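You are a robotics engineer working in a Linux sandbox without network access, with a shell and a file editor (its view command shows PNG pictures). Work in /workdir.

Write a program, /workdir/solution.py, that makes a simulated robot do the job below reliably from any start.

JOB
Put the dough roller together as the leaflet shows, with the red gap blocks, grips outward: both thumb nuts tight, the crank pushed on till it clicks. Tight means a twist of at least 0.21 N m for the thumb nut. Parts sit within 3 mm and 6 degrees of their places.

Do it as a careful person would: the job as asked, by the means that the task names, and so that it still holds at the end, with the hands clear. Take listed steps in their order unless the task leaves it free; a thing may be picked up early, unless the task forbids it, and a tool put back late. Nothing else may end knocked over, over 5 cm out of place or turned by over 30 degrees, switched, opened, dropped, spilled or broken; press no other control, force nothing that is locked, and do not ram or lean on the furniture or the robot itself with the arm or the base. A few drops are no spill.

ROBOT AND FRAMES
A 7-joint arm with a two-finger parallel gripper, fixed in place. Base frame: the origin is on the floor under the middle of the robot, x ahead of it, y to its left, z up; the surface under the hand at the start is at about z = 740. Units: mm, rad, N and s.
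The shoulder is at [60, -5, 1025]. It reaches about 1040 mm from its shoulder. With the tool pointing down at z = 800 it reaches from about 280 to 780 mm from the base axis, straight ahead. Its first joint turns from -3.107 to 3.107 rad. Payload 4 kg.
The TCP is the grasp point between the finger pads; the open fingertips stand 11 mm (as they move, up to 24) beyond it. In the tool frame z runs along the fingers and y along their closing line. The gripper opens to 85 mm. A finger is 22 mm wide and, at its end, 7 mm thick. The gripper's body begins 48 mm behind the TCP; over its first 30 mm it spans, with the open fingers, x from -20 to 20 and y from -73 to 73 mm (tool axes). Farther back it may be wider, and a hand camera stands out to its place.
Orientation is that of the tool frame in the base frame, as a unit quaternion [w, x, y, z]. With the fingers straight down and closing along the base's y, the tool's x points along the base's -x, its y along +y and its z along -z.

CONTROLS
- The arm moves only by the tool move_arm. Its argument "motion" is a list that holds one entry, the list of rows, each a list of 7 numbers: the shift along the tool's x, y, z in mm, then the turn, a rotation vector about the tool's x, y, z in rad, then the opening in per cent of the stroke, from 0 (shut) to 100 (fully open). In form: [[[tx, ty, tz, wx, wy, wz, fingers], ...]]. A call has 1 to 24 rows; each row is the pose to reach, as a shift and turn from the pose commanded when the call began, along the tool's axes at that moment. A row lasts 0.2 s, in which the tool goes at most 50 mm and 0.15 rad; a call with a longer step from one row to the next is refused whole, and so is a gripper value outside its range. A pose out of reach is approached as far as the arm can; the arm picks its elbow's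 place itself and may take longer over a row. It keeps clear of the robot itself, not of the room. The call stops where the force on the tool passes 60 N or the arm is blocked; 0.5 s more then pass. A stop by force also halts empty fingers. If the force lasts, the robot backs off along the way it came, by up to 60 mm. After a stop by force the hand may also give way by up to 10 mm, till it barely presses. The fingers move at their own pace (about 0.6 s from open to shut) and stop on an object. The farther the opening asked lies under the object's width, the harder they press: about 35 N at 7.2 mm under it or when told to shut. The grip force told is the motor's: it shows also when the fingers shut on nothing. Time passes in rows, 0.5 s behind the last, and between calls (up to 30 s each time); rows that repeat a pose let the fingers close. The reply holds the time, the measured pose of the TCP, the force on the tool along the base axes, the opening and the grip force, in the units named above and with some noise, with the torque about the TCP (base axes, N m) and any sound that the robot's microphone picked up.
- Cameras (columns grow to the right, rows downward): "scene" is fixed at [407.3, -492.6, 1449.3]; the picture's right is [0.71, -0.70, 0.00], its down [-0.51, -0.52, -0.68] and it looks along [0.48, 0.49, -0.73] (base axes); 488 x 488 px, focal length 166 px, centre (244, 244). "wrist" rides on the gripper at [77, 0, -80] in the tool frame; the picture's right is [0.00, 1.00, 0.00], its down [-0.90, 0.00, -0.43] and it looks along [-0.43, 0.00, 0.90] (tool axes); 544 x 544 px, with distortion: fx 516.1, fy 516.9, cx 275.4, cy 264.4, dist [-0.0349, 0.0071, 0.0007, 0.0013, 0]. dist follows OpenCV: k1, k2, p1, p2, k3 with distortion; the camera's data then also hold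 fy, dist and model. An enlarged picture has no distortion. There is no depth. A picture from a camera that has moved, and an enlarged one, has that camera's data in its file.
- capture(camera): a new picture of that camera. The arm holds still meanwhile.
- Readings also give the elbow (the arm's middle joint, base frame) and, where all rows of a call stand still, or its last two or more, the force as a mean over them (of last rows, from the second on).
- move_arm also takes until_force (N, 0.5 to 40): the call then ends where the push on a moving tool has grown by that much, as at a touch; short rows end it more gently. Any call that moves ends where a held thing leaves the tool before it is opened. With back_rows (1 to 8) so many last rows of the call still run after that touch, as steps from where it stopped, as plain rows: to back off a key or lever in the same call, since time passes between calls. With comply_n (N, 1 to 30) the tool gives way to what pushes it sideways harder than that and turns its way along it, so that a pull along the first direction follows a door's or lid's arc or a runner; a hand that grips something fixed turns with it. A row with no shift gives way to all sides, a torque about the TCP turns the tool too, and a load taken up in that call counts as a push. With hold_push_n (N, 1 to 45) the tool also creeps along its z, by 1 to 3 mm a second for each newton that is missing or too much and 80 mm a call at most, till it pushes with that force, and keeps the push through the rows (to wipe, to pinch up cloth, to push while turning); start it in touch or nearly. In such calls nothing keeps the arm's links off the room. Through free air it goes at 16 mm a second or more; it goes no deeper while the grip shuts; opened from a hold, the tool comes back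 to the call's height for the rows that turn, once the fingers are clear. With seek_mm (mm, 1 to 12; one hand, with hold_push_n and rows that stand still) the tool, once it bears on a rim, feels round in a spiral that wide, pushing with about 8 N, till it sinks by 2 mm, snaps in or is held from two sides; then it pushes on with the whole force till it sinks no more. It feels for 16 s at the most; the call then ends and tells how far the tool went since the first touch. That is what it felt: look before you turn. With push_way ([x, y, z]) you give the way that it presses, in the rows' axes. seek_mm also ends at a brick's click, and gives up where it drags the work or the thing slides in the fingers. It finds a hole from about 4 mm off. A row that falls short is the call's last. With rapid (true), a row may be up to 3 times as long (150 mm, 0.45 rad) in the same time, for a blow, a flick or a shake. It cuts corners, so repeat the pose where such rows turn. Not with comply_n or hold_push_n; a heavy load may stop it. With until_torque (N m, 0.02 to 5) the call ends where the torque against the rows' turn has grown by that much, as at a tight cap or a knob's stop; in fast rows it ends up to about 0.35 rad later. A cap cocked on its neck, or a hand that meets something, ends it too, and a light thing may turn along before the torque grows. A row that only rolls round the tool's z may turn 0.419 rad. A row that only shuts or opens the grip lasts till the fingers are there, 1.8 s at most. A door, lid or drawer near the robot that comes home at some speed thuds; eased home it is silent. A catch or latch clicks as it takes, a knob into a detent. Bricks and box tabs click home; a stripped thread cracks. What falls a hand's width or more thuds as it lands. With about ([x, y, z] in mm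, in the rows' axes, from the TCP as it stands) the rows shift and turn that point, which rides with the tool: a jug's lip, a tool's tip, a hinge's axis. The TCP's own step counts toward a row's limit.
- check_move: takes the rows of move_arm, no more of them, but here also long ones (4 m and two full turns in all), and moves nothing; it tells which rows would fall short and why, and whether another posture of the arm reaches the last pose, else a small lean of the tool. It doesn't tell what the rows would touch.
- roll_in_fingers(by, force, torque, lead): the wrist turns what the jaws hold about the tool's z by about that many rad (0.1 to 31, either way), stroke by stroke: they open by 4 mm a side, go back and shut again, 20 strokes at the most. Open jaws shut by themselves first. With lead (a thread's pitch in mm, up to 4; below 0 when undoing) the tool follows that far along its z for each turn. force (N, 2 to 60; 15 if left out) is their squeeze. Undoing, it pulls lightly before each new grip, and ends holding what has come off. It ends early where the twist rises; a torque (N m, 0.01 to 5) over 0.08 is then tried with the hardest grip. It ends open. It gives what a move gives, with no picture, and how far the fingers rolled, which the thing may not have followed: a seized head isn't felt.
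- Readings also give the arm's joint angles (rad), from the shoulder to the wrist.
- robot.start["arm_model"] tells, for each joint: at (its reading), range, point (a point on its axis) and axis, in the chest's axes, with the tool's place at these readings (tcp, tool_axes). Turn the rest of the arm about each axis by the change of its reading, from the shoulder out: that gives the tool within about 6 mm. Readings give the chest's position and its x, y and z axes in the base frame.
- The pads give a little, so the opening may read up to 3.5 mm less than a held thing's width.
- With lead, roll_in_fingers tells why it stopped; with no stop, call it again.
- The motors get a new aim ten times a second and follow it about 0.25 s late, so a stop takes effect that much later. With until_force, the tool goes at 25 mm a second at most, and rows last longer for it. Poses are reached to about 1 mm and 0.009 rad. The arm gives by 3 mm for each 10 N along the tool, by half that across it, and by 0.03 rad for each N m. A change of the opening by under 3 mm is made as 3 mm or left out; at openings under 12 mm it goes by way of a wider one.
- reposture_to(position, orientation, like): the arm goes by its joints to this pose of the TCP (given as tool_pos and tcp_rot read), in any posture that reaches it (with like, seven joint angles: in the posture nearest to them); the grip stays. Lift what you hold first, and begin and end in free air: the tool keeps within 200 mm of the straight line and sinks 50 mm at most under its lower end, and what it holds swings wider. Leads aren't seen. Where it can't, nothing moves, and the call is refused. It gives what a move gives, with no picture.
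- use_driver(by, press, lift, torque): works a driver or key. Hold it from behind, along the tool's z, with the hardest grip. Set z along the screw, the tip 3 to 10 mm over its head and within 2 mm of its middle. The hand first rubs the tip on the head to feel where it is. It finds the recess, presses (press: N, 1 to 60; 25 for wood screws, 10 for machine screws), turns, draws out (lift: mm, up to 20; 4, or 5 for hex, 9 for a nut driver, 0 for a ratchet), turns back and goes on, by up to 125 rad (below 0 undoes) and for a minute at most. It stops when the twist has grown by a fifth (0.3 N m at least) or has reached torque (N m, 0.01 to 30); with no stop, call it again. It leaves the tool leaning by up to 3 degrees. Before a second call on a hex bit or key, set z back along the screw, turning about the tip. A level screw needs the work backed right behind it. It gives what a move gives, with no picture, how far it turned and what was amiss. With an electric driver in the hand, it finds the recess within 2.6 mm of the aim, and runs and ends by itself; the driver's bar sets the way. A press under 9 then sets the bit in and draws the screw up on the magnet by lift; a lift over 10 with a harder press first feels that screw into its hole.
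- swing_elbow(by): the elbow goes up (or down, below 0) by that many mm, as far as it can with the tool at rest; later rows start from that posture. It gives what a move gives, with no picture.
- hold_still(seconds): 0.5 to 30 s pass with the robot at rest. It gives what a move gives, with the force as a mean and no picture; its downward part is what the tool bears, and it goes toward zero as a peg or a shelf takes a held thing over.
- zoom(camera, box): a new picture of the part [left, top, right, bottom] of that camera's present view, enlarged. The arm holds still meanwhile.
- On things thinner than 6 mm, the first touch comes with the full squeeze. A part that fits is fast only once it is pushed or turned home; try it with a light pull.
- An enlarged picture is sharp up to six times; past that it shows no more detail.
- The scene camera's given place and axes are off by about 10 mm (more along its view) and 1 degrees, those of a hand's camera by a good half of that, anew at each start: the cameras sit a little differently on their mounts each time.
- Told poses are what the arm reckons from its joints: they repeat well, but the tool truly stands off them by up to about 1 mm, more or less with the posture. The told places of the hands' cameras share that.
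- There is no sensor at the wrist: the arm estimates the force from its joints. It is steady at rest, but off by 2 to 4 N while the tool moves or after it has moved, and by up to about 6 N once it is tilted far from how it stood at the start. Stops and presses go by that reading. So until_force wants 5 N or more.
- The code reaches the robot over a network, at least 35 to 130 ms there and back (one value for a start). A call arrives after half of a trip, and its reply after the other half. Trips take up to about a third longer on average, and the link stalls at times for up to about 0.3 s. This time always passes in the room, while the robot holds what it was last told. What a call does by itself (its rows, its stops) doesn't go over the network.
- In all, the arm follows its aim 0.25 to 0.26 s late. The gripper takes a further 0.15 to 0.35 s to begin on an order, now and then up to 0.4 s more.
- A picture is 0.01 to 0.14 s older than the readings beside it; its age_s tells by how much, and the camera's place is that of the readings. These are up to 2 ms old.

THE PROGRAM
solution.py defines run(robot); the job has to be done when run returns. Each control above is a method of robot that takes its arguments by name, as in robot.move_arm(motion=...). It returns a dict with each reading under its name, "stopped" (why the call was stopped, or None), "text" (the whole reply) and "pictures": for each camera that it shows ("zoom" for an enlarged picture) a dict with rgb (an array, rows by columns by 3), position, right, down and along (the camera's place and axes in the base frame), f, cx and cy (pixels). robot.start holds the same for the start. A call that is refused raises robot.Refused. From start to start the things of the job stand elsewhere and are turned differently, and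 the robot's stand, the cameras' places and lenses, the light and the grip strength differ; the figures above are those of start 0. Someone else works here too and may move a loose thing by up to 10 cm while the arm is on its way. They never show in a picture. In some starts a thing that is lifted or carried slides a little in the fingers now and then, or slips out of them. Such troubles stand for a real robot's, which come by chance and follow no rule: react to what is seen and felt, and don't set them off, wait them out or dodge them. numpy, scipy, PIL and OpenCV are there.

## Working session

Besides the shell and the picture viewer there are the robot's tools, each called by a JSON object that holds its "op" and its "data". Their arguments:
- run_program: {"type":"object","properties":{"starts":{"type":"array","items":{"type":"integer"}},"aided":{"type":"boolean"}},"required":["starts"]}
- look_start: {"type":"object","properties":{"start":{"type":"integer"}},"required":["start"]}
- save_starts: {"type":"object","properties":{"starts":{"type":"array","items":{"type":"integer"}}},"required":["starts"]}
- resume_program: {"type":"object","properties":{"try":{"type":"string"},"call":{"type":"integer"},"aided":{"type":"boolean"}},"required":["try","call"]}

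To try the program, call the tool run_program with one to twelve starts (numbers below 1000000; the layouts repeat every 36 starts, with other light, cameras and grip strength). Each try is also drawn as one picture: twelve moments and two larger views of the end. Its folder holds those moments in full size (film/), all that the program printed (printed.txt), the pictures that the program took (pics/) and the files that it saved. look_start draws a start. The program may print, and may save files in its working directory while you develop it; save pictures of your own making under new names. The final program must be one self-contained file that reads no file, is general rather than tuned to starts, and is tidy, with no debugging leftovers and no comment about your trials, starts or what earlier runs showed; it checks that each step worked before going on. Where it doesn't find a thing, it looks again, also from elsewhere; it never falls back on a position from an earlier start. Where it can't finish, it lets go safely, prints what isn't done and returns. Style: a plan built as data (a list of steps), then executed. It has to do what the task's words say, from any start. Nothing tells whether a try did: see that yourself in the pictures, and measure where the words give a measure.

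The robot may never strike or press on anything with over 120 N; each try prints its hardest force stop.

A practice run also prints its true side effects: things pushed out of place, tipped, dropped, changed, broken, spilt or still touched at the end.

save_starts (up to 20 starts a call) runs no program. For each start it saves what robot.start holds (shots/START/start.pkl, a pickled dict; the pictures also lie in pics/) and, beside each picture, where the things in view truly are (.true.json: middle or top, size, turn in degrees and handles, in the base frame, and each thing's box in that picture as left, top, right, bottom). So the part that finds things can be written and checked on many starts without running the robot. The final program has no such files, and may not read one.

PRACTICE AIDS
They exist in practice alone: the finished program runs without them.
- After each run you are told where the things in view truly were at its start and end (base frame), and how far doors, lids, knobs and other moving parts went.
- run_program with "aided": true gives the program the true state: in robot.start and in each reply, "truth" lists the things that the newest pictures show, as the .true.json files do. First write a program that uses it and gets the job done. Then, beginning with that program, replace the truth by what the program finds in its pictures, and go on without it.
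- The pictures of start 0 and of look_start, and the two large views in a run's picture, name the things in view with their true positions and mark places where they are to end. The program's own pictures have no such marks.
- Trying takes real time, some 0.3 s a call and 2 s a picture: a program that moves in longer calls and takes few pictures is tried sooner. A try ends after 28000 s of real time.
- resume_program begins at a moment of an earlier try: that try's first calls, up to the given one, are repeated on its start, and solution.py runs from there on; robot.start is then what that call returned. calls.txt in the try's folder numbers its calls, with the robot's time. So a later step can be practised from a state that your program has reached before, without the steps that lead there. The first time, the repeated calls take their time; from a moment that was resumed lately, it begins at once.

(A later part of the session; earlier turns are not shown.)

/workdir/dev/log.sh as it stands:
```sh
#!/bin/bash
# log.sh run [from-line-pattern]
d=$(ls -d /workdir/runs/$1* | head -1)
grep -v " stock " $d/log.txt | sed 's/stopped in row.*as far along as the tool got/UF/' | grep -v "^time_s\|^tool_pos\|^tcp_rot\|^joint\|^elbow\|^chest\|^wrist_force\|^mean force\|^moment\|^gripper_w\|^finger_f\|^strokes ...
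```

```bash
cd /workdir; wc -l src/*.py; W=170 dev/log.sh 024_start98 | tail -70
```

```text
   236 src/a_geom.py
   113 src/b_parts.py
   224 src/c_edges.py
   151 src/d_search.py
   143 src/d_things.py
   158 src/e_arm.py
   134 src/f_bench.py
   289 src/g_grasps.py
   197 src/h_scout.py
   354 src/i_work.py
    38 src/j_plan.py
  2037 total
 822   951s c147 lifted 4.80 [-0.9 -1.0 -0.4]
 827   957s c148 in hand 0.78 [-0.5 -0.2 0.2 | -0.5 -0.4 -0.2] or 0.74
 827   957s c148 frame 0.62 [0.8 0.2 0.1 | 0.0 0.0 0.3]
 829   960s c148 fed in 1.82 [-2.1 0.3 0.5] UF
 838   972s c148 frame 0.60 [-0.2 -0.5 0.1 | -0.0 0.0 -0.4]
 838   972s c148 at seat? feed table 0.65 0.27 0.47
 838   972s c148 STEP crank pushed on till it clicks 
 852   979s c150 inspect crank 0.72 <673.9 272.2 761.4 yaw90 tilt1>
 896   979s c156 plan crank site 41 width 21.40 cost 0.00 7.87 2.98 lean 1.77 0.00 roll -116.83 -88.68 early 2 open 39.40 39.40 tries 9 114 chain 2
 899   993s c156 before grasp 0.75 [0.3 0.0 0.2 | 0.0 0.1 -0.3]
 903  1000s c156 gripped 21.50 36.70 [-1.4 1.3 1.5] [0.1 -0.1 -0.5 | -0.1 -0.0 -0.2]
 904  1001s c156 lifted 21.50 [-0.5 -0.6 0.3]
 909  1004s c156 in hand 0.78 [0.1 -0.5 -0.5 | -0.4 -0.1 0.3] or 0.77
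 910  1007s c157 fed in -1.18 [-0.1 1.3 0.3] UF
 919  1016s c158 inspect crank 0.77 <605.3 281.9 761.8 yaw120 tilt1>
 994  1016s c170 plan crank site 41 width 21.40 cost 0.00 4.83 2.98 lean 0.59 0.00 roll -88.48 -88.68 early 2 open 39.40 39.40 tries 17 164 chain 2
 997  1037s c171 before grasp 0.75 [-0.3 0.2 0.1 | -0.0 -0.0 -0.1]
1001  1044s c171 gripped 21.80 36.80 [1.9 0.9 3.3] [-0.5 -0.3 -0.2 | 0.2 0.1 -0.3]
1002  1045s c171 lifted 21.80 [-0.8 0.0 1.4]
1007  1047s c171 in hand 0.78 [0.0 -0.5 -0.5 | 0.3 0.2 0.1] or 0.78
1008  1050s c171 fed in -0.69 [-0.6 0.6 1.4] UF
1017  1059s c172 inspect crank 0.78 <604.6 280.8 762.0 yaw120 tilt1>
1092  1059s c184 plan crank site 41 width 21.40 cost 0.00 4.82 2.98 lean 0.85 0.00 roll -88.93 -88.68 early 2 open 39.40 39.40 tries 17 164 chain 2
1095  1080s c184 before grasp 0.74 [-0.4 0.2 0.1 | -0.1 -0.0 -0.2]
1099  1086s c184 gripped 21.80 37.40 [-0.6 0.5 3.1] [-0.1 -0.5 -0.2 | 0.0 0.2 0.0]
1100  1088s c184 lifted 21.80 [0.0 1.3 -0.6]
1105  1090s c185 in hand 0.79 [-0.0 -0.2 -0.1 | 0.2 -0.2 0.1] or 0.79
1106  1093s c185 fed in -1.09 [0.6 -0.3 1.8] UF
1115  1101s c186 inspect crank 0.78 <604.9 280.7 762.2 yaw120 tilt1>
1198  1101s c200 plan crank site 41 width 21.40 cost 0.00 4.58 2.98 lean 0.64 0.00 roll -88.71 -88.68 early 2 open 39.40 39.40 tries 20 167 chain 2
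1201  1125s c200 before grasp 0.74 [-0.3 0.0 -0.0 | -0.1 -0.1 -0.1]
1205  1132s c200 gripped 21.80 37.20 [0.0 0.7 2.0] [-0.2 0.2 -0.1 | -0.1 0.1 0.6]
1206  1133s c200 lifted 21.80 [-0.9 0.3 1.0]
1211  1136s c201 in hand 0.79 [-0.2 -0.1 0.3 | 0.3 -0.2 0.1] or 0.79
1212  1138s c201 fed in -1.15 [-0.8 -0.6 2.6] UF
1221  1147s c202 inspect crank 0.75 <604.4 281.6 761.1 yaw120 tilt0>
1278  1147s c211 plan crank site 41 width 21.40 cost 0.00 5.19 2.98 lean 0.39 0.00 roll -88.60 -88.68 early 2 open 39.40 39.40 tries 13 152 chain 2
1281  1164s c212 before grasp 0.74 [-0.4 0.3 0.2 | -0.1 0.0 -0.1]
1285  1170s c212 gripped 21.80 37.00 [-0.1 -0.1 2.8] [0.3 0.1 0.1 | -0.1 0.1 0.0]
1286  1171s c212 lifted 21.80 [-1.6 -0.7 0.9]
1291  1174s c212 in hand 0.78 [0.2 -0.3 -0.8 | 0.3 0.2 0.0] or 0.78
1292  1176s c212 fed in -0.93 [-2.4 -1.6 3.0] UF
1301  1185s c213 inspect crank 0.77 <604.3 280.3 761.5 yaw120 tilt1>
1367  1185s c224 plan crank site 41 width 21.40 cost 0.00 4.99 2.98 lean 0.71 0.00 roll -88.79 -88.68 early 2 open 39.40 39.40 tries 15 160 chain 2
1370  1205s c224 before grasp 0.75 [0.2 0.2 0.0 | 0.0 -0.1 -0.2]
1374  1212s c224 gripped 21.80 37.30 [-0.5 -0.3 0.1] [0.6 0.2 0.4 | 0.1 0.1 0.1]
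1375  1213s c224 lifted 21.80 [-0.1 -0.1 0.4]
1380  1215s c225 in hand 0.78 [0.1 -0.4 -0.4 | 0.3 -0.3 0.1] or 0.78
1381  1218s c225 fed in -1.19 [-2.7 0.2 2.5] UF
1390  1226s c226 inspect crank 0.78 <604.6 280.8 761.2 yaw120 tilt1>
1447  1226s c235 plan crank site 41 width 21.40 cost 0.00 5.37 2.98 lean 0.71 0.00 roll -88.92 -88.68 early 2 open 39.40 39.40 tries 13 150 chain 2
1450  1244s c235 before grasp 0.75 [-0.3 0.4 0.2 | -0.1 0.1 -0.2]
1454  1250s c235 gripped 21.50 37.00 [0.5 -1.4 1.7] [0.1 -0.3 -0.7 | 0.4 -0.0 0.1]
1455  1252s c235 lifted 21.50 [-0.7 -0.2 -1.2]
1460  1254s c236 in hand 0.77 [0.1 -0.3 -0.9 | 0.5 -0.2 -0.0] or 0.78
1461  1257s c236 fed in -0.99 [-1.5 0.5 1.4] UF
1470  1265s c237 inspect crank 0.78 <604.8 281.8 761.4 yaw120 tilt1>
1536  1265s c248 plan crank site 41 width 21.40 cost 0.00 5.12 2.98 lean 0.54 0.00 roll -88.85 -88.68 early 2 open 39.40 39.40 tries 15 154 chain 2
1539  1284s c248 before grasp 0.76 [-0.2 0.3 0.1 | -0.1 -0.0 -0.2]
1543  1291s c248 gripped 21.80 36.90 [-1.3 0.4 1.5] [0.7 -0.1 1.1 | -0.1 0.0 0.3]
1544  1292s c248 lifted 21.80 [0.8 -0.4 -0.2]
1549  1295s c248 in hand 0.78 [0.3 -0.2 -0.3 | 0.1 -0.1 0.3] or 0.78
1550  1297s c248 fed in -0.99 [0.4 -0.1 3.4] UF
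1559  1306s c250 inspect crank 0.78 <604.8 281.2 761.8 yaw120 tilt1>
1634  1306s c262 plan crank site 41 width 21.40 cost 0.00 4.82 2.98 lean 0.70 0.00 roll -88.87 -88.68 early 2 open 39.40 39.40 tries 17 164 chain 2
1637  1328s c262 before grasp 0.75 [-0.2 0.1 0.0 | -0.1 -0.1 -0.2]
1641  1335s c262 gripped 21.80 36.60 [-1.9 0.8 1.5] [0.4 0.5 -0.5 | 0.1 0.1 0.2]
1642  1336s c262 lifted 21.80 [0.2 0.0 -1.0]
1647  1339s c263 in hand 0.79 [-0.1 -0.3 0.1 | 0.4 -0.0 0.1] or 0.79
1648  1341s c263 fed in -1.21 [-1.7 0.2 1.3] UF
```

```bash
cd /workdir; cat src/g_grasps.py
```

```text
# ---------------------------------------------------------------- grasps, and choosing among them

# tool: the tool's pose in the part's axes
Grasp = namedtuple("Grasp", "tool width cost")
# part: a pose of the part; it comes and goes along `way` for `mouth` mm; lean: the most that the tool may lean there;
# early: how far the part has still to slide by itself from there; floor: a level that the hand has to stay over
Spot = namedtuple("Spot", "part way mouth cost lean early floor", defaults=(Z, 20, 0, 80, 0, TABLE))
# opening: that of the open fingers; back: where the open hand comes from or goes to
Hold = namedtuple("Hold", "cost spot tool opening back")


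def pinch(point, closing, pointing, width, depth, cost=0):
    """The two grasps (camera on either side) whose fingertips stand `depth` mm beyond the point."""
    at = np.asarray(point, float) + (depth - fingertip(width)) * pointing
    return [Grasp(pose(np.c_[np.cross(y, pointing), y, pointing], at), width, cost) for y in (closing, -closing)]


def downward(axis, degrees):
    return -turn(axis, degrees)[:3, 2]


def all_round(point, closing, width, step, depths, cost, asides=(0,)):
    """Grasps on one closing line from all its sides, with the pads `asides` mm off it."""
    grasps = []
    for degrees, depth, aside in itertools.product(range(0, 360, step), depths, asides):
        pointing = turn(closing, degrees)[:3, :3] @ np.roll(closing, 1)
        grasps += pinch(point + aside * np.cross(closing, pointing), closing, pointing, width, depth, cost - depth + abs(aside))
    return grasps


def face_grasps(closing, low, high, cost):
    """Grasps on two opposite faces of a box; the less of them the pads cover, the more they cost."""
    size, middle = np.subtract(high, low), np.add(high, low) / 2
    face = np.array(list(itertools.product(*(np.arange(0.5, s) - s / 2 for s in np.where(closing, 1, size)))))
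    grasps = []
    for grasp in all_round(middle, closing, size @ closing, 15, (-2.5, 2, 6), 0, (-10, -5, 0, 5, 10)):
        x, _, z = apply(inv(grasp.tool), middle + face).T
        covered = ((np.abs(x) < 10.5) & (z < fingertip(grasp.width) - 0.5)).sum()
        if covered > 28:
            grasps.append(grasp._replace(cost=cost + 1500 / covered))
    return grasps


def roller_grasps():
    return [g for x, pitch, depth in itertools.product((0.5, -12, 13, -24, 25), range(-32, 33, 8), (10, 4))
            for g in pinch((x, 0, 0), Y, downward(Y, pitch), 36, depth, abs(x) + 4 * (10 - depth))]


def block_grasps():
    grasps = []
    for pitch, out in itertools.product(range(-20, 71, 10), (0, 3.5)):
        sin, cos = np.sin(np.radians(pitch)), np.cos(np.radians(pitch))
        z = 12 + 7 * abs(sin)
        x = 5.5 + out + (11 * cos if pitch >= 0 else (11 - (27.9 - z) * sin) / cos)
        grasps += pinch((x, 0, z), Y, downward(Y, pitch), 14, 0, 1.5 * out)
    tab = (3.4, -7, 11), (16, 7, 27.9)
    faces = [(X, (-16, -7, 11), (16, 7, 22.1), -3), (Y, *tab, 8), (Z, *tab, 14), (Y, (0, -9.9, 0.3), (3.4, 9.9, 27.9), 10),
             (Z, (-13.2, -6, 0), (3.4, 6, 27.9), 8)]
    return grasps + [g for face in faces for g in face_grasps(*face)]


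def bar_grasps(point, width, depth, rolls, pitches):
    """Grasps across a round bar that runs along x."""
    return [g for pitch, roll in itertools.product(pitches, rolls)
            for g in pinch(point, turn(X, roll)[:3, 1], turn(X, roll)[:3, :3] @ downward(Y, pitch), width, depth)]


def bridge_grasps():
    grasps = [g._replace(cost=x) for x in (0, 28)
              for g in bar_grasps((x, 0, 7), 13.8, 6, range(-180, 180, 15), range(-30, 31, 10))]
    return grasps + all_round((CHEEK_X, 0, 4), Y, 64, 15, (3,), 70)


def crank_grasps():
    grasps = [g._replace(cost=cost) for point, cost in (((15, 37, 0), 0), ((31, 37, 0), 16), ((-16, 0, 0), 90))
              for g in bar_grasps(point, 21.4, 7, range(-180, 180, 15), range(-30, 41, 10))]
    return grasps + all_round((19.3, 37, 0), X, 51.4, 15, (5,), 90) + all_round((-11, 0, 0), X, 22, 15, (5,), 90)


def nut_grasps():
    upright = [g for pitch in (0, 2, 4, 6) for g in pinch((0, 0, 11), Y, downward(Y, pitch), 29.5, 6.5, 8 * pitch)]
    on_faces = [g for depth in (-2, 3, 8) for g in pinch((0, 0, 7.5), Z, X, 15, depth, 30 - depth)]
    on_rim = [all_round((0, 0, 10), Y, 29.5, 10, (depth,), cost, (-6, 0, 6))[::2] for depth, cost in ((3, 14), (-1.5, 50))]
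    return upright + on_faces + sum(on_rim, [])


def feed_grasps():
    grasps = all_round((0, 0, 60.6), Y, 53.8, 15, (6,), 60) + all_round((0, 0, 60.6), Z, 4.8, 30, (-12,), 50)
    grasps += [g for z in (42, 28, 14) for g in all_round((SOCKET_X, 0, z), X, 8, 15, (6,), 82 - z)]
    for roll, y in itertools.product(range(-90, 91, 10), (-16, -8, 0, 8, 16)):
        sin, cos = abs(np.sin(np.radians(roll))), np.cos(np.radians(roll))
        if y * roll <= 0:
            grasps += pinch((55.5, y, 64.8 + max(8 * sin, 11 * sin - 3 * cos)), X, downward(X, roll), 4.6, 0,
                            0.1 * abs(y + 16 * np.sin(np.radians(roll))))
    return grasps


# twins: turns that leave the part as it is; parks: its directions that point up where it is put down for a new grasp
Handling = namedtuple("Handling", "grasps twins parks")
HANDLING = {
    "steel roller": Handling(roller_grasps, spun(X, 10), [Z]),
    "wooden roller": Handling(roller_grasps, [a @ b for a in spun(Z, 180) for b in spun(X, 10)], [Z]),
    "red block": Handling(block_grasps, [np.eye(4)], [Z, Y, -Y, X, -X, -Z]),
    "bridge": Handling(bridge_grasps, spun(Z, 180), tipped([29, 90, 180])),
    "thumb nut": Handling(nut_grasps, spun(Z, 20), [Z, X, -Z]),
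    "feed table": Handling(feed_grasps, spun(Z, 180), tipped([68.5, 90, 180])),
    "crank": Handling(crank_grasps, [np.eye(4)], [Z, -Z])}


@lru_cache(None)
def grasps_of(name):
    """The part's grasps in which only the pads touch it."""
    shape = KINDS[name].shape
    return [g for g in HANDLING[name].grasps() if clearance(fingers(g.width + 2), g.tool, shape, np.eye(4)) > 0.3
            and clearance(WRIST, g.tool, shape, np.eye(4)) > 3]


def strain(spot, tool):
    """A cost for poses of the tool at a spot that are hard on the arm; endless for those out of reach."""
    lean, roll = lean_of(tool), np.abs(roll_of(tool))
    able = (lean < spot.lean) & (roll < 166) & reachable(tool) & reachable(shift(spot.way * spot.mouth) @ tool)
    cost = (lean / 20) ** 2 + (np.maximum(roll - 60, 0) / 50) ** 2 + (np.maximum(30 - reach_left(tool), 0) / 12) ** 2
    return np.where(able, spot.cost + cost, np.inf)


def best_hold(bench, thing, spots, grasp):
    """The best way to have the part in this grasp at any of the spots, or None."""
    options = []
    for spot in spots:
        tool = spot.part @ grasp.tool
        if lean_of(tool) < spot.lean:
            missed = sum(max(gap(tool, T)) < 12 for T in bench.missed)
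            options.append((float(strain(spot, tool)) + 50 * missed, spot, tool))
    best, lay = Hold(np.inf, None, None, None, None), thing.pose
    for cost, spot, tool in sorted(options, key=lambda option: option[0]):
        if cost + 2 < best.cost:
            hold = free_hold(bench, thing, spot, tool, grasp.width)
            if hold is not None and cost + hold.cost < best.cost:
                best = hold._replace(cost=cost + hold.cost)
    thing.pose = lay
    return best if best.spot else None


def free_hold(bench, thing, spot, tool, width):
    """How the hand can come to and go from the part at this spot; the cost tells how tight that is."""
    least = 8
    for out in np.linspace(0, spot.mouth, int(spot.mouth / 20) + 2):
        thing.pose = shift(spot.way * out) @ spot.part
        least = min(least, bench.hand_room(shift(spot.way * out) @ tool, width, [thing], least))
        if least < 1.2:
            return None
    thing.pose, holds = spot.part, []
    for spread, away in itertools.product((18, 9), (-tool[:3, 2], Z)):
        room, back = least, shift(55 * away) @ tool
        for T in [tool] + between(tool, back, 19, 10):
            room = min(room, bench.hand_room(T, width + spread, [thing], room)) if room >= 1.2 else room
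        if room >= 1.2 and reachable(back):
            holds.append(Hold(16 / room + (18 - spread) / 3, spot, tool, width + spread, back))
            if room == least:
                break
    return min(holds, key=lambda hold: hold.cost, default=None)


def best_grasp(bench, thing, spot):
    """The best grasp on the part at this spot, and its hold."""
    spots = twinned(thing, [spot])
    options = [(grasp, hold) for grasp in grasps_of(thing.name) if (hold := best_hold(bench, thing, spots, grasp))]
    if not options:
        raise Trouble(f"the hand can't get at the {thing.name}")
    return min(options, key=lambda option: option[0].cost / 2 + option[1].cost)


def pushes(bench, crank, degrees):
    """Clear paths of the tool, the handiest first, on which the shut fingertips push the crank's handle so far round."""
    def clear(tool, T):
        crank.pose = T
        room, crank.pose = bench.hand_room(tool, 0), lay
        return room > 3

    lay, side, tips, options = crank.pose, np.sign(degrees), pad_shape(0).corners, []
    arc = [lay @ turn(X, part) for part in np.linspace(-20 * side, degrees, 9)]
    for x, push in itertools.product((24, 38), (side * Z, unit([0, 0.7, side]))):
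        touched, forward = [apply(T, (x, 37, 0) - 10.7 * push) for T in arc], arc[-1][:3, :3] @ push
        ahead = [lay, lay, *(T @ shift(10 * push) for T in arc[1:-1]), arc[-1] @ shift(4 * push), arc[-1]]
        for lean, way, roll in itertools.product(range(8, 70, 12), range(0, 360, 20), range(-150, 151, 30)):
            tool = tool_at(touched[-1], turn(Z, way)[:3, :3] @ downward(Y, lean), roll)
            if tool[:3, 2] @ forward > 0:
                tip = max(apply(tool, tips), key=forward.dot)
                path = [shift(point - tip) @ tool for point in touched]
                path = [path[0] @ shift(0, 0, -25), *path, shift(-10 * forward) @ path[-1] @ shift(0, 0, -25)]
                options.append((strain(Spot(lay), np.array(path)).max() + x / 8 + 6 * push[1], path, ahead))
    for cost, path, ahead in sorted(options, key=lambda option: option[0]):
        if np.isfinite(cost) and all(map(clear, path[::-1], ahead[::-1])):
            yield path


def ways_out(bench, thing):
    """Spots for the part as it lies: straight up if it comes free that way, else to the sides where it does."""
    def spot(way):
        for out in range(5, 170, 5):
            room = bench.room(thing.shape, shift(way * out) @ thing.pose, [thing])
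            if room < least:
                return []
            if room > 7 and out >= 20:
                return [Spot(thing.pose, way, out, out / 20)]
        return []

    least = min(bench.room(thing.shape, thing.pose, [thing]), 0) - 1.5
    sides = [turn(Z, yaw)[:3, :3] @ unit([1, 0, rise]) for yaw in range(0, 360, 30) for rise in (2, 0.7, 0.15)]
    return spot(Z) or sorted(sum(map(spot, sides), []), key=lambda s: s.mouth)[:6] or [Spot(thing.pose, Z, 80)]


def parking_spots(bench, thing):
    """Spots in free, handy places of the table where the part could be put down."""
    shape, handling = thing.shape, HANDLING[thing.name]
    cells = GRID[::3, ::3][cv2.erode(bench.top.astype(np.uint8), np.ones((15, 15), np.uint8))[::3, ::3] > 0]
    places = []
    for level in (TABLE, BOARD):
        points = cells + (level + 14) * Z
        free = np.minimum(np.abs(points[:, 1:2] - bench.ends).min(1) - 50, 130)
        edge = np.full(len(points), -1e3)
        for other in bench.things:
            local = apply(inv(other.pose), points)
            if other.name == "board":
                edge = np.maximum(edge, (BOARD_SHAPE.high - np.abs(local))[:, :2].min(1))
            elif other is not thing:
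                free = np.minimum(free, other.shape.distance(local))
        edge *= 1 if level == BOARD else -1
        out = np.linalg.norm((points - SHOULDER)[:, :2], axis=1)
        score = free - 0.3 * np.abs(out - 520) - 0.08 * np.linalg.norm(points - thing.middle, axis=1)
        fits = (free > shape.radius + 12) & (edge > shape.radius + 6)
        places += [(s, p, level) for s, p in zip(score[fits], points[fits])]
    chosen = []
    for _, point, level in sorted(places, key=lambda place: -place[0]):
        if len(chosen) < 3 and all(np.linalg.norm(point - other) > 110 for other, _ in chosen):
            chosen.append((point, level))
    return [Spot(resting(shape, up, level + 2, yaw, point), early=2, floor=level) for point, level in chosen
            for up in handling.parks for yaw in range(0, 360, 360 if shape is NUT and up[2] else 40)]


def twinned(thing, spots):
    return [spot._replace(part=spot.part @ twin) for spot in spots for twin in HANDLING[thing.name].twins]


class Planner:
    """Finds the cheapest chain of carries that takes a part to its seat, by way of the table if need be.

    `costs` has a row for each site (where the part lies, its seat, places to park it) and a column for each grasp.
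    An entry is a hopeful guess till a chain needs it; then its hold is worked out and kept in `holds`."""

    def __init__(self, bench, thing, seats):
        self.bench, self.thing, self.grasps, self.holds = bench, thing, grasps_of(thing.name), {}
        sites = [ways_out(bench, thing), seats, *([spot] for spot in parking_spots(bench, thing))]
        self.sites = [twinned(thing, spots) for spots in sites]
        tools = np.array([g.tool for g in self.grasps])
        hands = np.array([apply(g.tool, np.vstack([fingers(g.width).corners, WRIST.corners])) for g in self.grasps])

        def guess(spot):
            room = np.minimum((hands @ spot.part[2, :3]).min(1) + spot.part[2, 3] - spot.floor, 8)
            return np.where(room < 1.2, np.inf, strain(spot, spot.part @ tools) + 16 / np.maximum(room, 1))

        self.costs = np.array([np.min([guess(spot) for spot in spots], 0) for spots in self.sites])
        self.costs += [g.cost / 2 for g in self.grasps]

    def cheapest_chain(self):
        """Pairs of site and grasp, two for each carry."""
        left = np.where(np.arange(len(self.sites)) == 1, 0, np.inf)
        for _ in range(4):
            onward = (self.costs[1:] + left[1:, None]).min(0)
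            left = np.minimum(left, (self.costs + onward).min(1) + 30)
        chain, site = [], 0
        while site != 1 and np.isfinite(left[site]):
            number = int((self.costs[site] + onward).argmin())
            chain += [(site, number), (1 + int((self.costs[1:, number] + left[1:]).argmin()), number)]
            site = chain[-1][0]
        return chain

    def first_carry(self):
        """The first two pairs of the cheapest chain that can be done; none if there is no such chain."""
        while True:
            chain = self.cheapest_chain()
            unknown = next((pair for pair in chain if pair not in self.holds), None)
            if unknown is None:
                return chain[:2]
            grasp = self.grasps[unknown[1]]
            hold = self.holds[unknown] = best_hold(self.bench, self.thing, self.sites[unknown[0]], grasp)
            self.costs[unknown] = np.inf if hold is None else hold.cost + grasp.cost / 2
```

```bash
cd /workdir; cat src/i_work.py
```

```text
# ---------------------------------------------------------------- handling the parts

NUDGES = [(0, 0), (1.3, 0), (-1.3, 0), (0, 1.4), (0, -1.4), (2.5, 1), (-2.5, -1), (-1, 2.5), (1, -2.5)]
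THREAD_PITCH, THREAD_TURN, NUT_TORQUE = 1.25, 36, 0.36


class Carrier(Scout):
    """Picks parts up, keeps track of them in the fingers, and puts them down."""

    def seat_spots(self, step):
        frame = self.bench.frame.pose
        way = frame[:3, :3] @ step.way
        return [Spot(shift(way * early) @ frame @ seat, way, step.mouth - early, early / 2, step.lean, early)
                for seat in step.seats for early in step.early]

    def plan_carry(self, thing, step):
        """A grasp, how to take the part with it, where to bring it, and whether that is its seat."""
        bench, arm = self.bench, self.arm
        planner = Planner(bench, thing, self.seat_spots(step))
        for _ in range(120):
            carry = planner.first_carry()
            if not carry:
                break
            grasp, (pick, put) = planner.grasps[carry[0][1]], (planner.holds[pair] for pair in carry)
            lifted, poised = (shift(hold.spot.way * hold.spot.mouth) @ hold.tool for hold in (pick, put))
            there = self.route(pick.back)
            way = None if there is None else sum(there, []) + [pick.tool, lifted]
            if way is None or not arm.reaches(way):
                planner.costs[carry[0]] = np.inf
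                continue
            routes = bench.routes(lifted, roll_of(lifted), poised, grasp.width, (thing, inv(grasp.tool)))
            if any(arm.reaches(way + sum(legs, []) + [put.tool]) for legs in itertools.islice(routes, 3)):
                note("plan", thing.name, "site", carry[1][0], "width", grasp.width, "cost", float(grasp.cost), pick.cost, put.cost, "lean", lean_of(pick.tool), lean_of(put.tool), "roll", roll_of(pick.tool), roll_of(put.tool), "early", put.spot.early, "open", pick.opening, put.opening, "tries", _, len(planner.holds), "chain", len(planner.cheapest_chain()) // 2)  # dev
                return grasp, pick, put, carry[1][0] == 1
            planner.costs[carry[1]] = np.inf
        raise Trouble(f"no way was found to carry the {thing.name}")

    def sight(self, thing):
        """Looks at a part from just before it; gives the motion from where it was thought to be to where it is seen."""
        view, others = self.look(thing.middle, thing.shape.radius + 20), self.bench.others(thing)
        T = fit([view], thing.shape, thing.pose, others, (3, 2, 1.2, 0.8, 0.6), near(thing.pose, 1, 1.5))
        score = merit([view], thing.kind, T, others)
        note("before grasp", score, offset(thing.pose, T))  # dev
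        show([view], [(thing.shape, T)], others)  # dev
        if score < 0.25 and view.shows(thing.shape, thing.pose, others):
            raise Trouble(f"the {thing.name} is no longer where it was")
        return T @ inv(thing.pose) if score >= 0.25 else np.eye(4)

    def take_hold(self, thing, grasp, hold):
        arm = self.arm
        thing.pose, self.origin = hold.spot.part, hold.spot
        if not self.travel(hold.back):
            raise Trouble(f"the hand can't get to the {thing.name}")
        change = self.sight(thing)
        thing.pose, tool, back = change @ thing.pose, change @ hold.tool, change @ hold.back
        arm.asked = hold.opening
        arm.go(back)
        arm.grip(hold.opening)
        if arm.follow([tool], 8, until_force=9) and gap(arm.tool, tool)[0] > 2:
            self.bench.missed.append(tool)
            arm.go(back)
            raise Trouble(f"the hand met something on its way to the {thing.name}")
        arm.grip(0)
        note("gripped", arm.opening, arm.reply["finger_force"], arm.force, offset(np.eye(4), inv(arm.tool) @ tool))  # dev
        along_pads = (inv(arm.tool) @ tool)[:3, 3] * (1, 0, 1)
        self.load, self.width = (thing, shift(along_pads) @ inv(grasp.tool)), grasp.width
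        if not self.holding() or arm.opening > grasp.width + 1.5:
            self.bench.missed.append(tool)
            self.let_go(hold)
            raise Trouble(f"the fingers missed the {thing.name}")

    def holding(self):
        return self.load is not None and self.arm.opening > max(self.width - 8, self.width / 2)

    def lift(self, spot):
        arm = self.arm
        if arm.follow([shift(spot.way * spot.mouth) @ arm.aim], 12, until_force=22) or not self.holding():
            raise Trouble(f"the {self.load[0].name} didn't come along")
        self.load[0].fast, self.load[0].turned = False, 0
        note("lifted", arm.opening, arm.force)  # dev

    def measure_load(self, view):
        """Finds how the part sits in the fingers now, also if it has slid in them."""
        (thing, held), tool = self.load, self.arm.tool
        shape, others = thing.shape, self.bench.others(thing)
        if not self.holding():
            raise Trouble(f"the {thing.name} has slipped out")

        def settled(T, reaches):
            T = fit([view], shape, T, others, reaches, near(T, (3, 1, 3), (3, 6, 2), tool))
            colour = colour_overlap(view, thing.kind, T, zone) if shape is RED else 0.8
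            return agreement([view], shape, T, others, 0) + (colour - 0.8) / 2, T

        zone = ~view.covered(self.bench.lookalikes(thing))
        kept = settled(tool @ held, (4, 2.5, 1.5, 1, 0.6))
        slid = best_of(settled(T, (2.5, 1.5, 1, 0.6)) for T in search_in_hand(view, thing.kind, held))
        score, T = slid if slid[0] > kept[0] + 0.08 else kept
        note("in hand", kept[0], offset(held, inv(tool) @ kept[1]), "or", slid[0], *(["SLID", offset(held, inv(tool) @ T)] if T is slid[1] else []))  # dev
        if score > 0.35:
            self.load, thing.pose = (thing, inv(tool) @ T), T

    def hold_for(self, spots):
        """The best way to bring the part, as it sits in the fingers, to any of the spots, or None."""
        thing, held = self.load
        return best_hold(self.bench, thing, twinned(thing, spots), Grasp(inv(held), self.width, 0))

    def poise(self, hold, step=None):
        """Brings the held part just before its spot, set right by pictures; gives the hold as it stands then."""
        arm, bench, thing = self.arm, self.bench, self.load[0]
        for _ in range(3):
            spot, before = hold.spot, bench.frame.pose
            if not self.travel(shift(spot.way * spot.mouth) @ hold.tool):
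                break
            view = self.look()
            self.measure_load(view)
            if step is not None and self.measure_frame([view]):
                change = bench.frame.pose @ inv(before)
                spot = spot._replace(part=change @ spot.part, way=change[:3, :3] @ spot.way)
            show([view], [(thing.shape, thing.pose), (FRAME, bench.frame.pose)], bench.others(bench.frame))  # dev
            tool = spot.part @ inv(self.load[1])
            if max(gap(tool, hold.tool)) < 4:
                return hold._replace(spot=spot)
            hold = self.hold_for([spot] if step is None else self.seat_spots(step))
            note("new hold", None if hold is None else hold.cost)  # dev
            if hold is None:
                break
        raise Trouble(f"the {thing.name} can't be brought to its place")

    def short_of(self, spot):
        """How far (mm) the held part still is from the spot, along its way."""
        return ((self.arm.tool @ self.load[1])[:3, 3] - spot.part[:3, 3]) @ spot.way

    def feed_in(self, spot, force, beyond):
        """Moves the held part along its way till it bears on something; gives how far it is from the spot."""
        self.arm.follow([shift(-spot.way * beyond) @ spot.part @ inv(self.load[1])], 5, until_force=force)
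        note("fed in", self.short_of(spot), self.arm.force, self.arm.reply["stopped"])  # dev
        if not self.holding():
            raise Trouble(f"the {self.load[0].name} has slipped out")
        return self.short_of(spot)

    def let_go(self, hold):
        arm, (thing, held) = self.arm, self.load
        thing.pose, self.load = arm.tool @ held, None
        arm.grip(hold.opening)
        arm.follow(map(within_reach, between(arm.aim, shift(hold.back[:3, 3] - hold.tool[:3, 3]) @ arm.aim, 15, 5)), 15)
        self.open_wide()

    def open_wide(self):
        if self.arm.asked < STROKE and self.bench.hand_room(self.arm.tool, STROKE) > 4:
            self.arm.grip(STROKE)

    def put_down(self, hold):
        hold = self.poise(hold)
        self.feed_in(hold.spot, 7, 12)
        self.let_go(hold)

    def free_hand(self):
        """After trouble: puts a held part down in a free place, and opens the fingers clear of things."""
        arm, bench = self.arm, self.bench
        if self.holding():
            thing = self.load[0]
            try:
                hold = self.hold_for(parking_spots(bench, thing)) or self.hold_for([self.origin])
                if hold is not None:
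                    self.put_down(hold)
            except Trouble:
                pass
        if self.holding():
            arm.follow([shift(0, 0, TABLE - lowest(thing.shape, arm.tool @ self.load[1])) @ arm.aim], 8, until_force=7)
            self.let_go(Hold(0, None, arm.aim, arm.opening + 10, arm.aim @ shift(0, 0, -50)))
        elif self.load is not None:
            thing, held = self.load
            thing.pose, self.load = arm.tool @ held, None
            thing.pose = shift(0, 0, TABLE + 10 - lowest(thing.shape, thing.pose)) @ thing.pose
            arm.grip(self.width + 8)
            arm.follow([within_reach(shift(0, 0, 40) @ arm.aim)], 15, until_force=15)
        self.open_wide()


class Fitter(Carrier):
    """Builds the parts in. Each of the skills `lower`, `screw_on` and `push_on` begins with the part before its seat."""

    def enter(self, hold, step, force):
        """Feeds the held part in till its guides have it, feeling round if it bears on a rim; gives the spot so found."""
        arm, frame = self.arm, self.bench.frame.pose[:3, :3]
        across = frame @ (np.c_[X, Y] if step.way[2] else np.c_[Z, Y])
        for nudge in NUDGES:
            spot = hold.spot._replace(part=shift(across @ nudge) @ hold.spot.part)
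            if self.short_of(spot) + spot.early > step.guided:
                arm.go(shift(spot.way * spot.mouth) @ spot.part @ inv(self.load[1]), mm=10)
            short = self.feed_in(spot, force, 0 if spot.early else 2.5)
            if short + spot.early < step.guided:
                return spot
            arm.go(shift(spot.way * (spot.mouth - short)) @ arm.aim, mm=10)
            self.measure_load(self.look())
        raise Trouble(f"the {self.load[0].name} doesn't go in")

    def lower(self, hold, step):
        spot = self.enter(hold, step, 9)
        if self.short_of(spot) > 3:
            self.feed_in(spot, 12, 0)
        self.let_go(hold)

    def straighten(self):
        """Sets the hand as upright over the nut on its stud as the arm reaches: a leaning one makes the nut bind."""
        arm, (nut, held) = self.arm, self.load
        lay, pivot = arm.aim @ held, shift(apply(arm.aim @ held, (0, 0, 10)))
        upright = pivot @ swing(arm.aim[:3, 2], -Z) @ inv(pivot) @ arm.aim
        tools = [tool for tool in between(arm.aim, upright, 5, 0.3) if reachable(tool, 3)]
        if tools and gap(arm.aim, tools[-1])[1] > 1.2:
            arm.grip(self.width + 8)
            arm.go(tools[-1])
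            self.load = nut, inv(arm.aim) @ lay

    def screw_on(self, hold, step):
        arm, nut = self.arm, self.load[0]
        self.enter(hold, step, 7)
        self.straighten()
        for _ in range(6):
            reply = arm.take(self.robot.roll_in_fingers(by=31, force=20, torque=NUT_TORQUE, lead=THREAD_PITCH))
            note("rolled", self.short_of(hold.spot), lean_of(arm.tool), reply["text"])  # dev
            nut.turned += reply["fingers rolled"]
            nut.fast = "torque asked" in (reply["stopped"] or "") and nut.turned > THREAD_TURN
            if nut.fast or nut.turned > THREAD_TURN + 12:
                break
        self.let_go(hold)

    def push_on(self, hold, step):
        arm, crank = self.arm, self.load[0]
        arm.heard.clear()
        spot = self.enter(hold, step, 10)
        for force, beyond in ((20, 3), (30, 6), (30, 9)):
            if not arm.heard:
                self.feed_in(spot, force, beyond)
        note("pushed", arm.heard)  # dev
        crank.fast = any("snap" in sound or "click" in sound for sound in arm.heard)
        arm.follow([shift(spot.way * max(self.short_of(spot), 0)) @ spot.part @ inv(self.load[1])], 3)
        self.let_go(hold)

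    def misfit(self, thing, step):
        """How far (mm) the part is from its seat: along the way in, and else (with 2 degrees of lean for a mm)."""
        T = inv(self.bench.frame.pose) @ thing.pose
        misfits = []
        for seat in step.seats:
            off = T[:3, 3] - seat[:3, 3]
            lean = min(angle(T[:3, :3] @ step.axis, (seat @ twin)[:3, :3] @ step.axis) for twin in HANDLING[thing.name].twins)
            misfits.append((max(np.linalg.norm(np.cross(off, step.way)), lean / 2), off @ step.way))
        across, along = min(misfits)
        return along, across

    def in_place(self, thing, step):
        along, across = self.misfit(thing, step)
        return abs(along) < 2.6 and across < (4.5 if thing.fast else 2.8)

    def look_at_seat(self, thing, step):
        """Measures the part if it sits in its seat or on the way into it, twice if in doubt; tells whether it does."""
        bench, views = self.bench, []
        for _ in range(2):
            views += self.views_of(thing, 2, 300, 140, [view.eye for view in views])
            if not self.measure_frame(views):
                self.follow_frame()
            frame, others = bench.frame.pose, bench.others(thing)
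            guesses = [frame @ shift(step.way * out) @ seat for seat in step.seats for out in range(0, step.mouth, 6)]
            poses = [fit(views, thing.shape, T, others, (4, 2, 1.2, 0.8), near(T, 5, 8)) for T in guesses]
            score, T = best_of((merit(views, thing.kind, T, others), T) for T in poses)
            if score > 0.33:
                thing.pose = T
            note("at seat?", thing.name, score, *map(float, self.misfit(thing, step)))  # dev
            show(views, [(thing.shape, thing.pose), (FRAME, frame)], bench.others(bench.frame))  # dev
            if score < 0.2 or score > 0.33 and self.in_place(thing, step):
                break
        return score > 0.33

    def advance(self, thing, step):
        """Takes the part to its seat and fits it, or to a place from where it can be taken better."""
        along, across = self.misfit(thing, step)
        if along < step.guided and across < 4.5 and step.finish is not Fitter.lower:
            spot = Spot(thing.pose, self.bench.frame.pose[:3, :3] @ step.way, 0, 0, step.lean)
            grasp, hold = best_grasp(self.bench, thing, spot)
            self.take_hold(thing, grasp, hold)
            seat = spot._replace(part=shift(-spot.way * along) @ thing.pose, mouth=step.mouth)
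            return step.finish(self, hold._replace(spot=seat), step)
        grasp, pick, put, to_seat = self.plan_carry(thing, step)
        self.take_hold(thing, grasp, pick)
        self.lift(pick.spot)
        if to_seat:
            step.finish(self, self.poise(put, step), step)
        else:
            self.put_down(put)

    def build_in(self, step):
        """Does one step of the plan, and sees that the part sits."""
        bench = self.bench
        loose = [thing for thing in bench.named(step.part) if thing.seat is None]
        if not loose:
            loose = [Thing(KINDS[step.part], shift(0, 0, 200) @ bench.frame.pose)]
            self.find_again(loose[0])
            bench.things += loose
        thing = min(loose, key=lambda thing: np.linalg.norm(thing.middle - bench.frame.middle))
        complaint = f"the {step.part} doesn't sit"
        self.arm.bumps.clear()
        bench.missed.clear()
        for _ in range(9):
            try:
                along, across = self.misfit(thing, step)
                if not (across < 25 and along < step.mouth + 25 and self.look_at_seat(thing, step)):
                    self.inspect(thing)
                if self.in_place(thing, step) and (thing.fast or step.finish is Fitter.lower):
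                    thing.seat = inv(bench.frame.pose) @ thing.pose
                    return
                self.advance(thing, step)
            except Trouble as trouble:
                note("TROUBLE", trouble, self.arm.tool)  # dev
                complaint = str(trouble)
                self.free_hand()
        raise Trouble(complaint)

    def nudge_crank(self, crank, degrees):
        """Pushes the crank's handle round with the shut fingertips: by that much, or as far as they get."""
        arm = self.arm
        arm.grip(0)
        for stroke in (np.clip(degrees, -most, most) for most in (100, 45, 20)):
            for path in itertools.islice(pushes(self.bench, crank, stroke), 4):
                if self.travel(path[0]) and arm.reaches(path[1:]):
                    change = self.sight(crank)
                    note("nudge", float(stroke), lean_of(path[0]), roll_of(path[0]))  # dev
                    arm.follow([change @ tool for tool in path[1:-1]], 4, 4, until_force=14)
                    note("nudged", arm.force, arm.reply["stopped"])  # dev
                    arm.follow([arm.aim @ inv(path[-2]) @ path[-1]], 15, until_force=14)
                    crank.pose = crank.pose @ turn(X, stroke)
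                    return self.open_wide()
        raise Trouble("the hand can't get at the crank")

    def hang_crank(self, step):
        """Brings the crank's handle straight down, as the leaflet shows it."""
        crank, complaint = self.bench.named(step.part)[0], "the crank's handle doesn't come down"
        crank.seat = None
        for _ in range(9):
            _, y, z = (inv(self.bench.frame.pose) @ crank.pose)[:3, 1]
            off = np.degrees(np.arctan2(y, -z))
            note("crank off", float(off))  # dev
            if abs(off) < 3.5:
                return
            try:
                self.nudge_crank(crank, np.sign(off) - off)
            except Trouble as trouble:
                note("TROUBLE", trouble, self.arm.tool)  # dev
                complaint = str(trouble)
                self.free_hand()
            if not (self.look_at_seat(crank, step) and self.in_place(crank, step)):
                raise Trouble("the crank no longer sits")
        raise Trouble(complaint)
```

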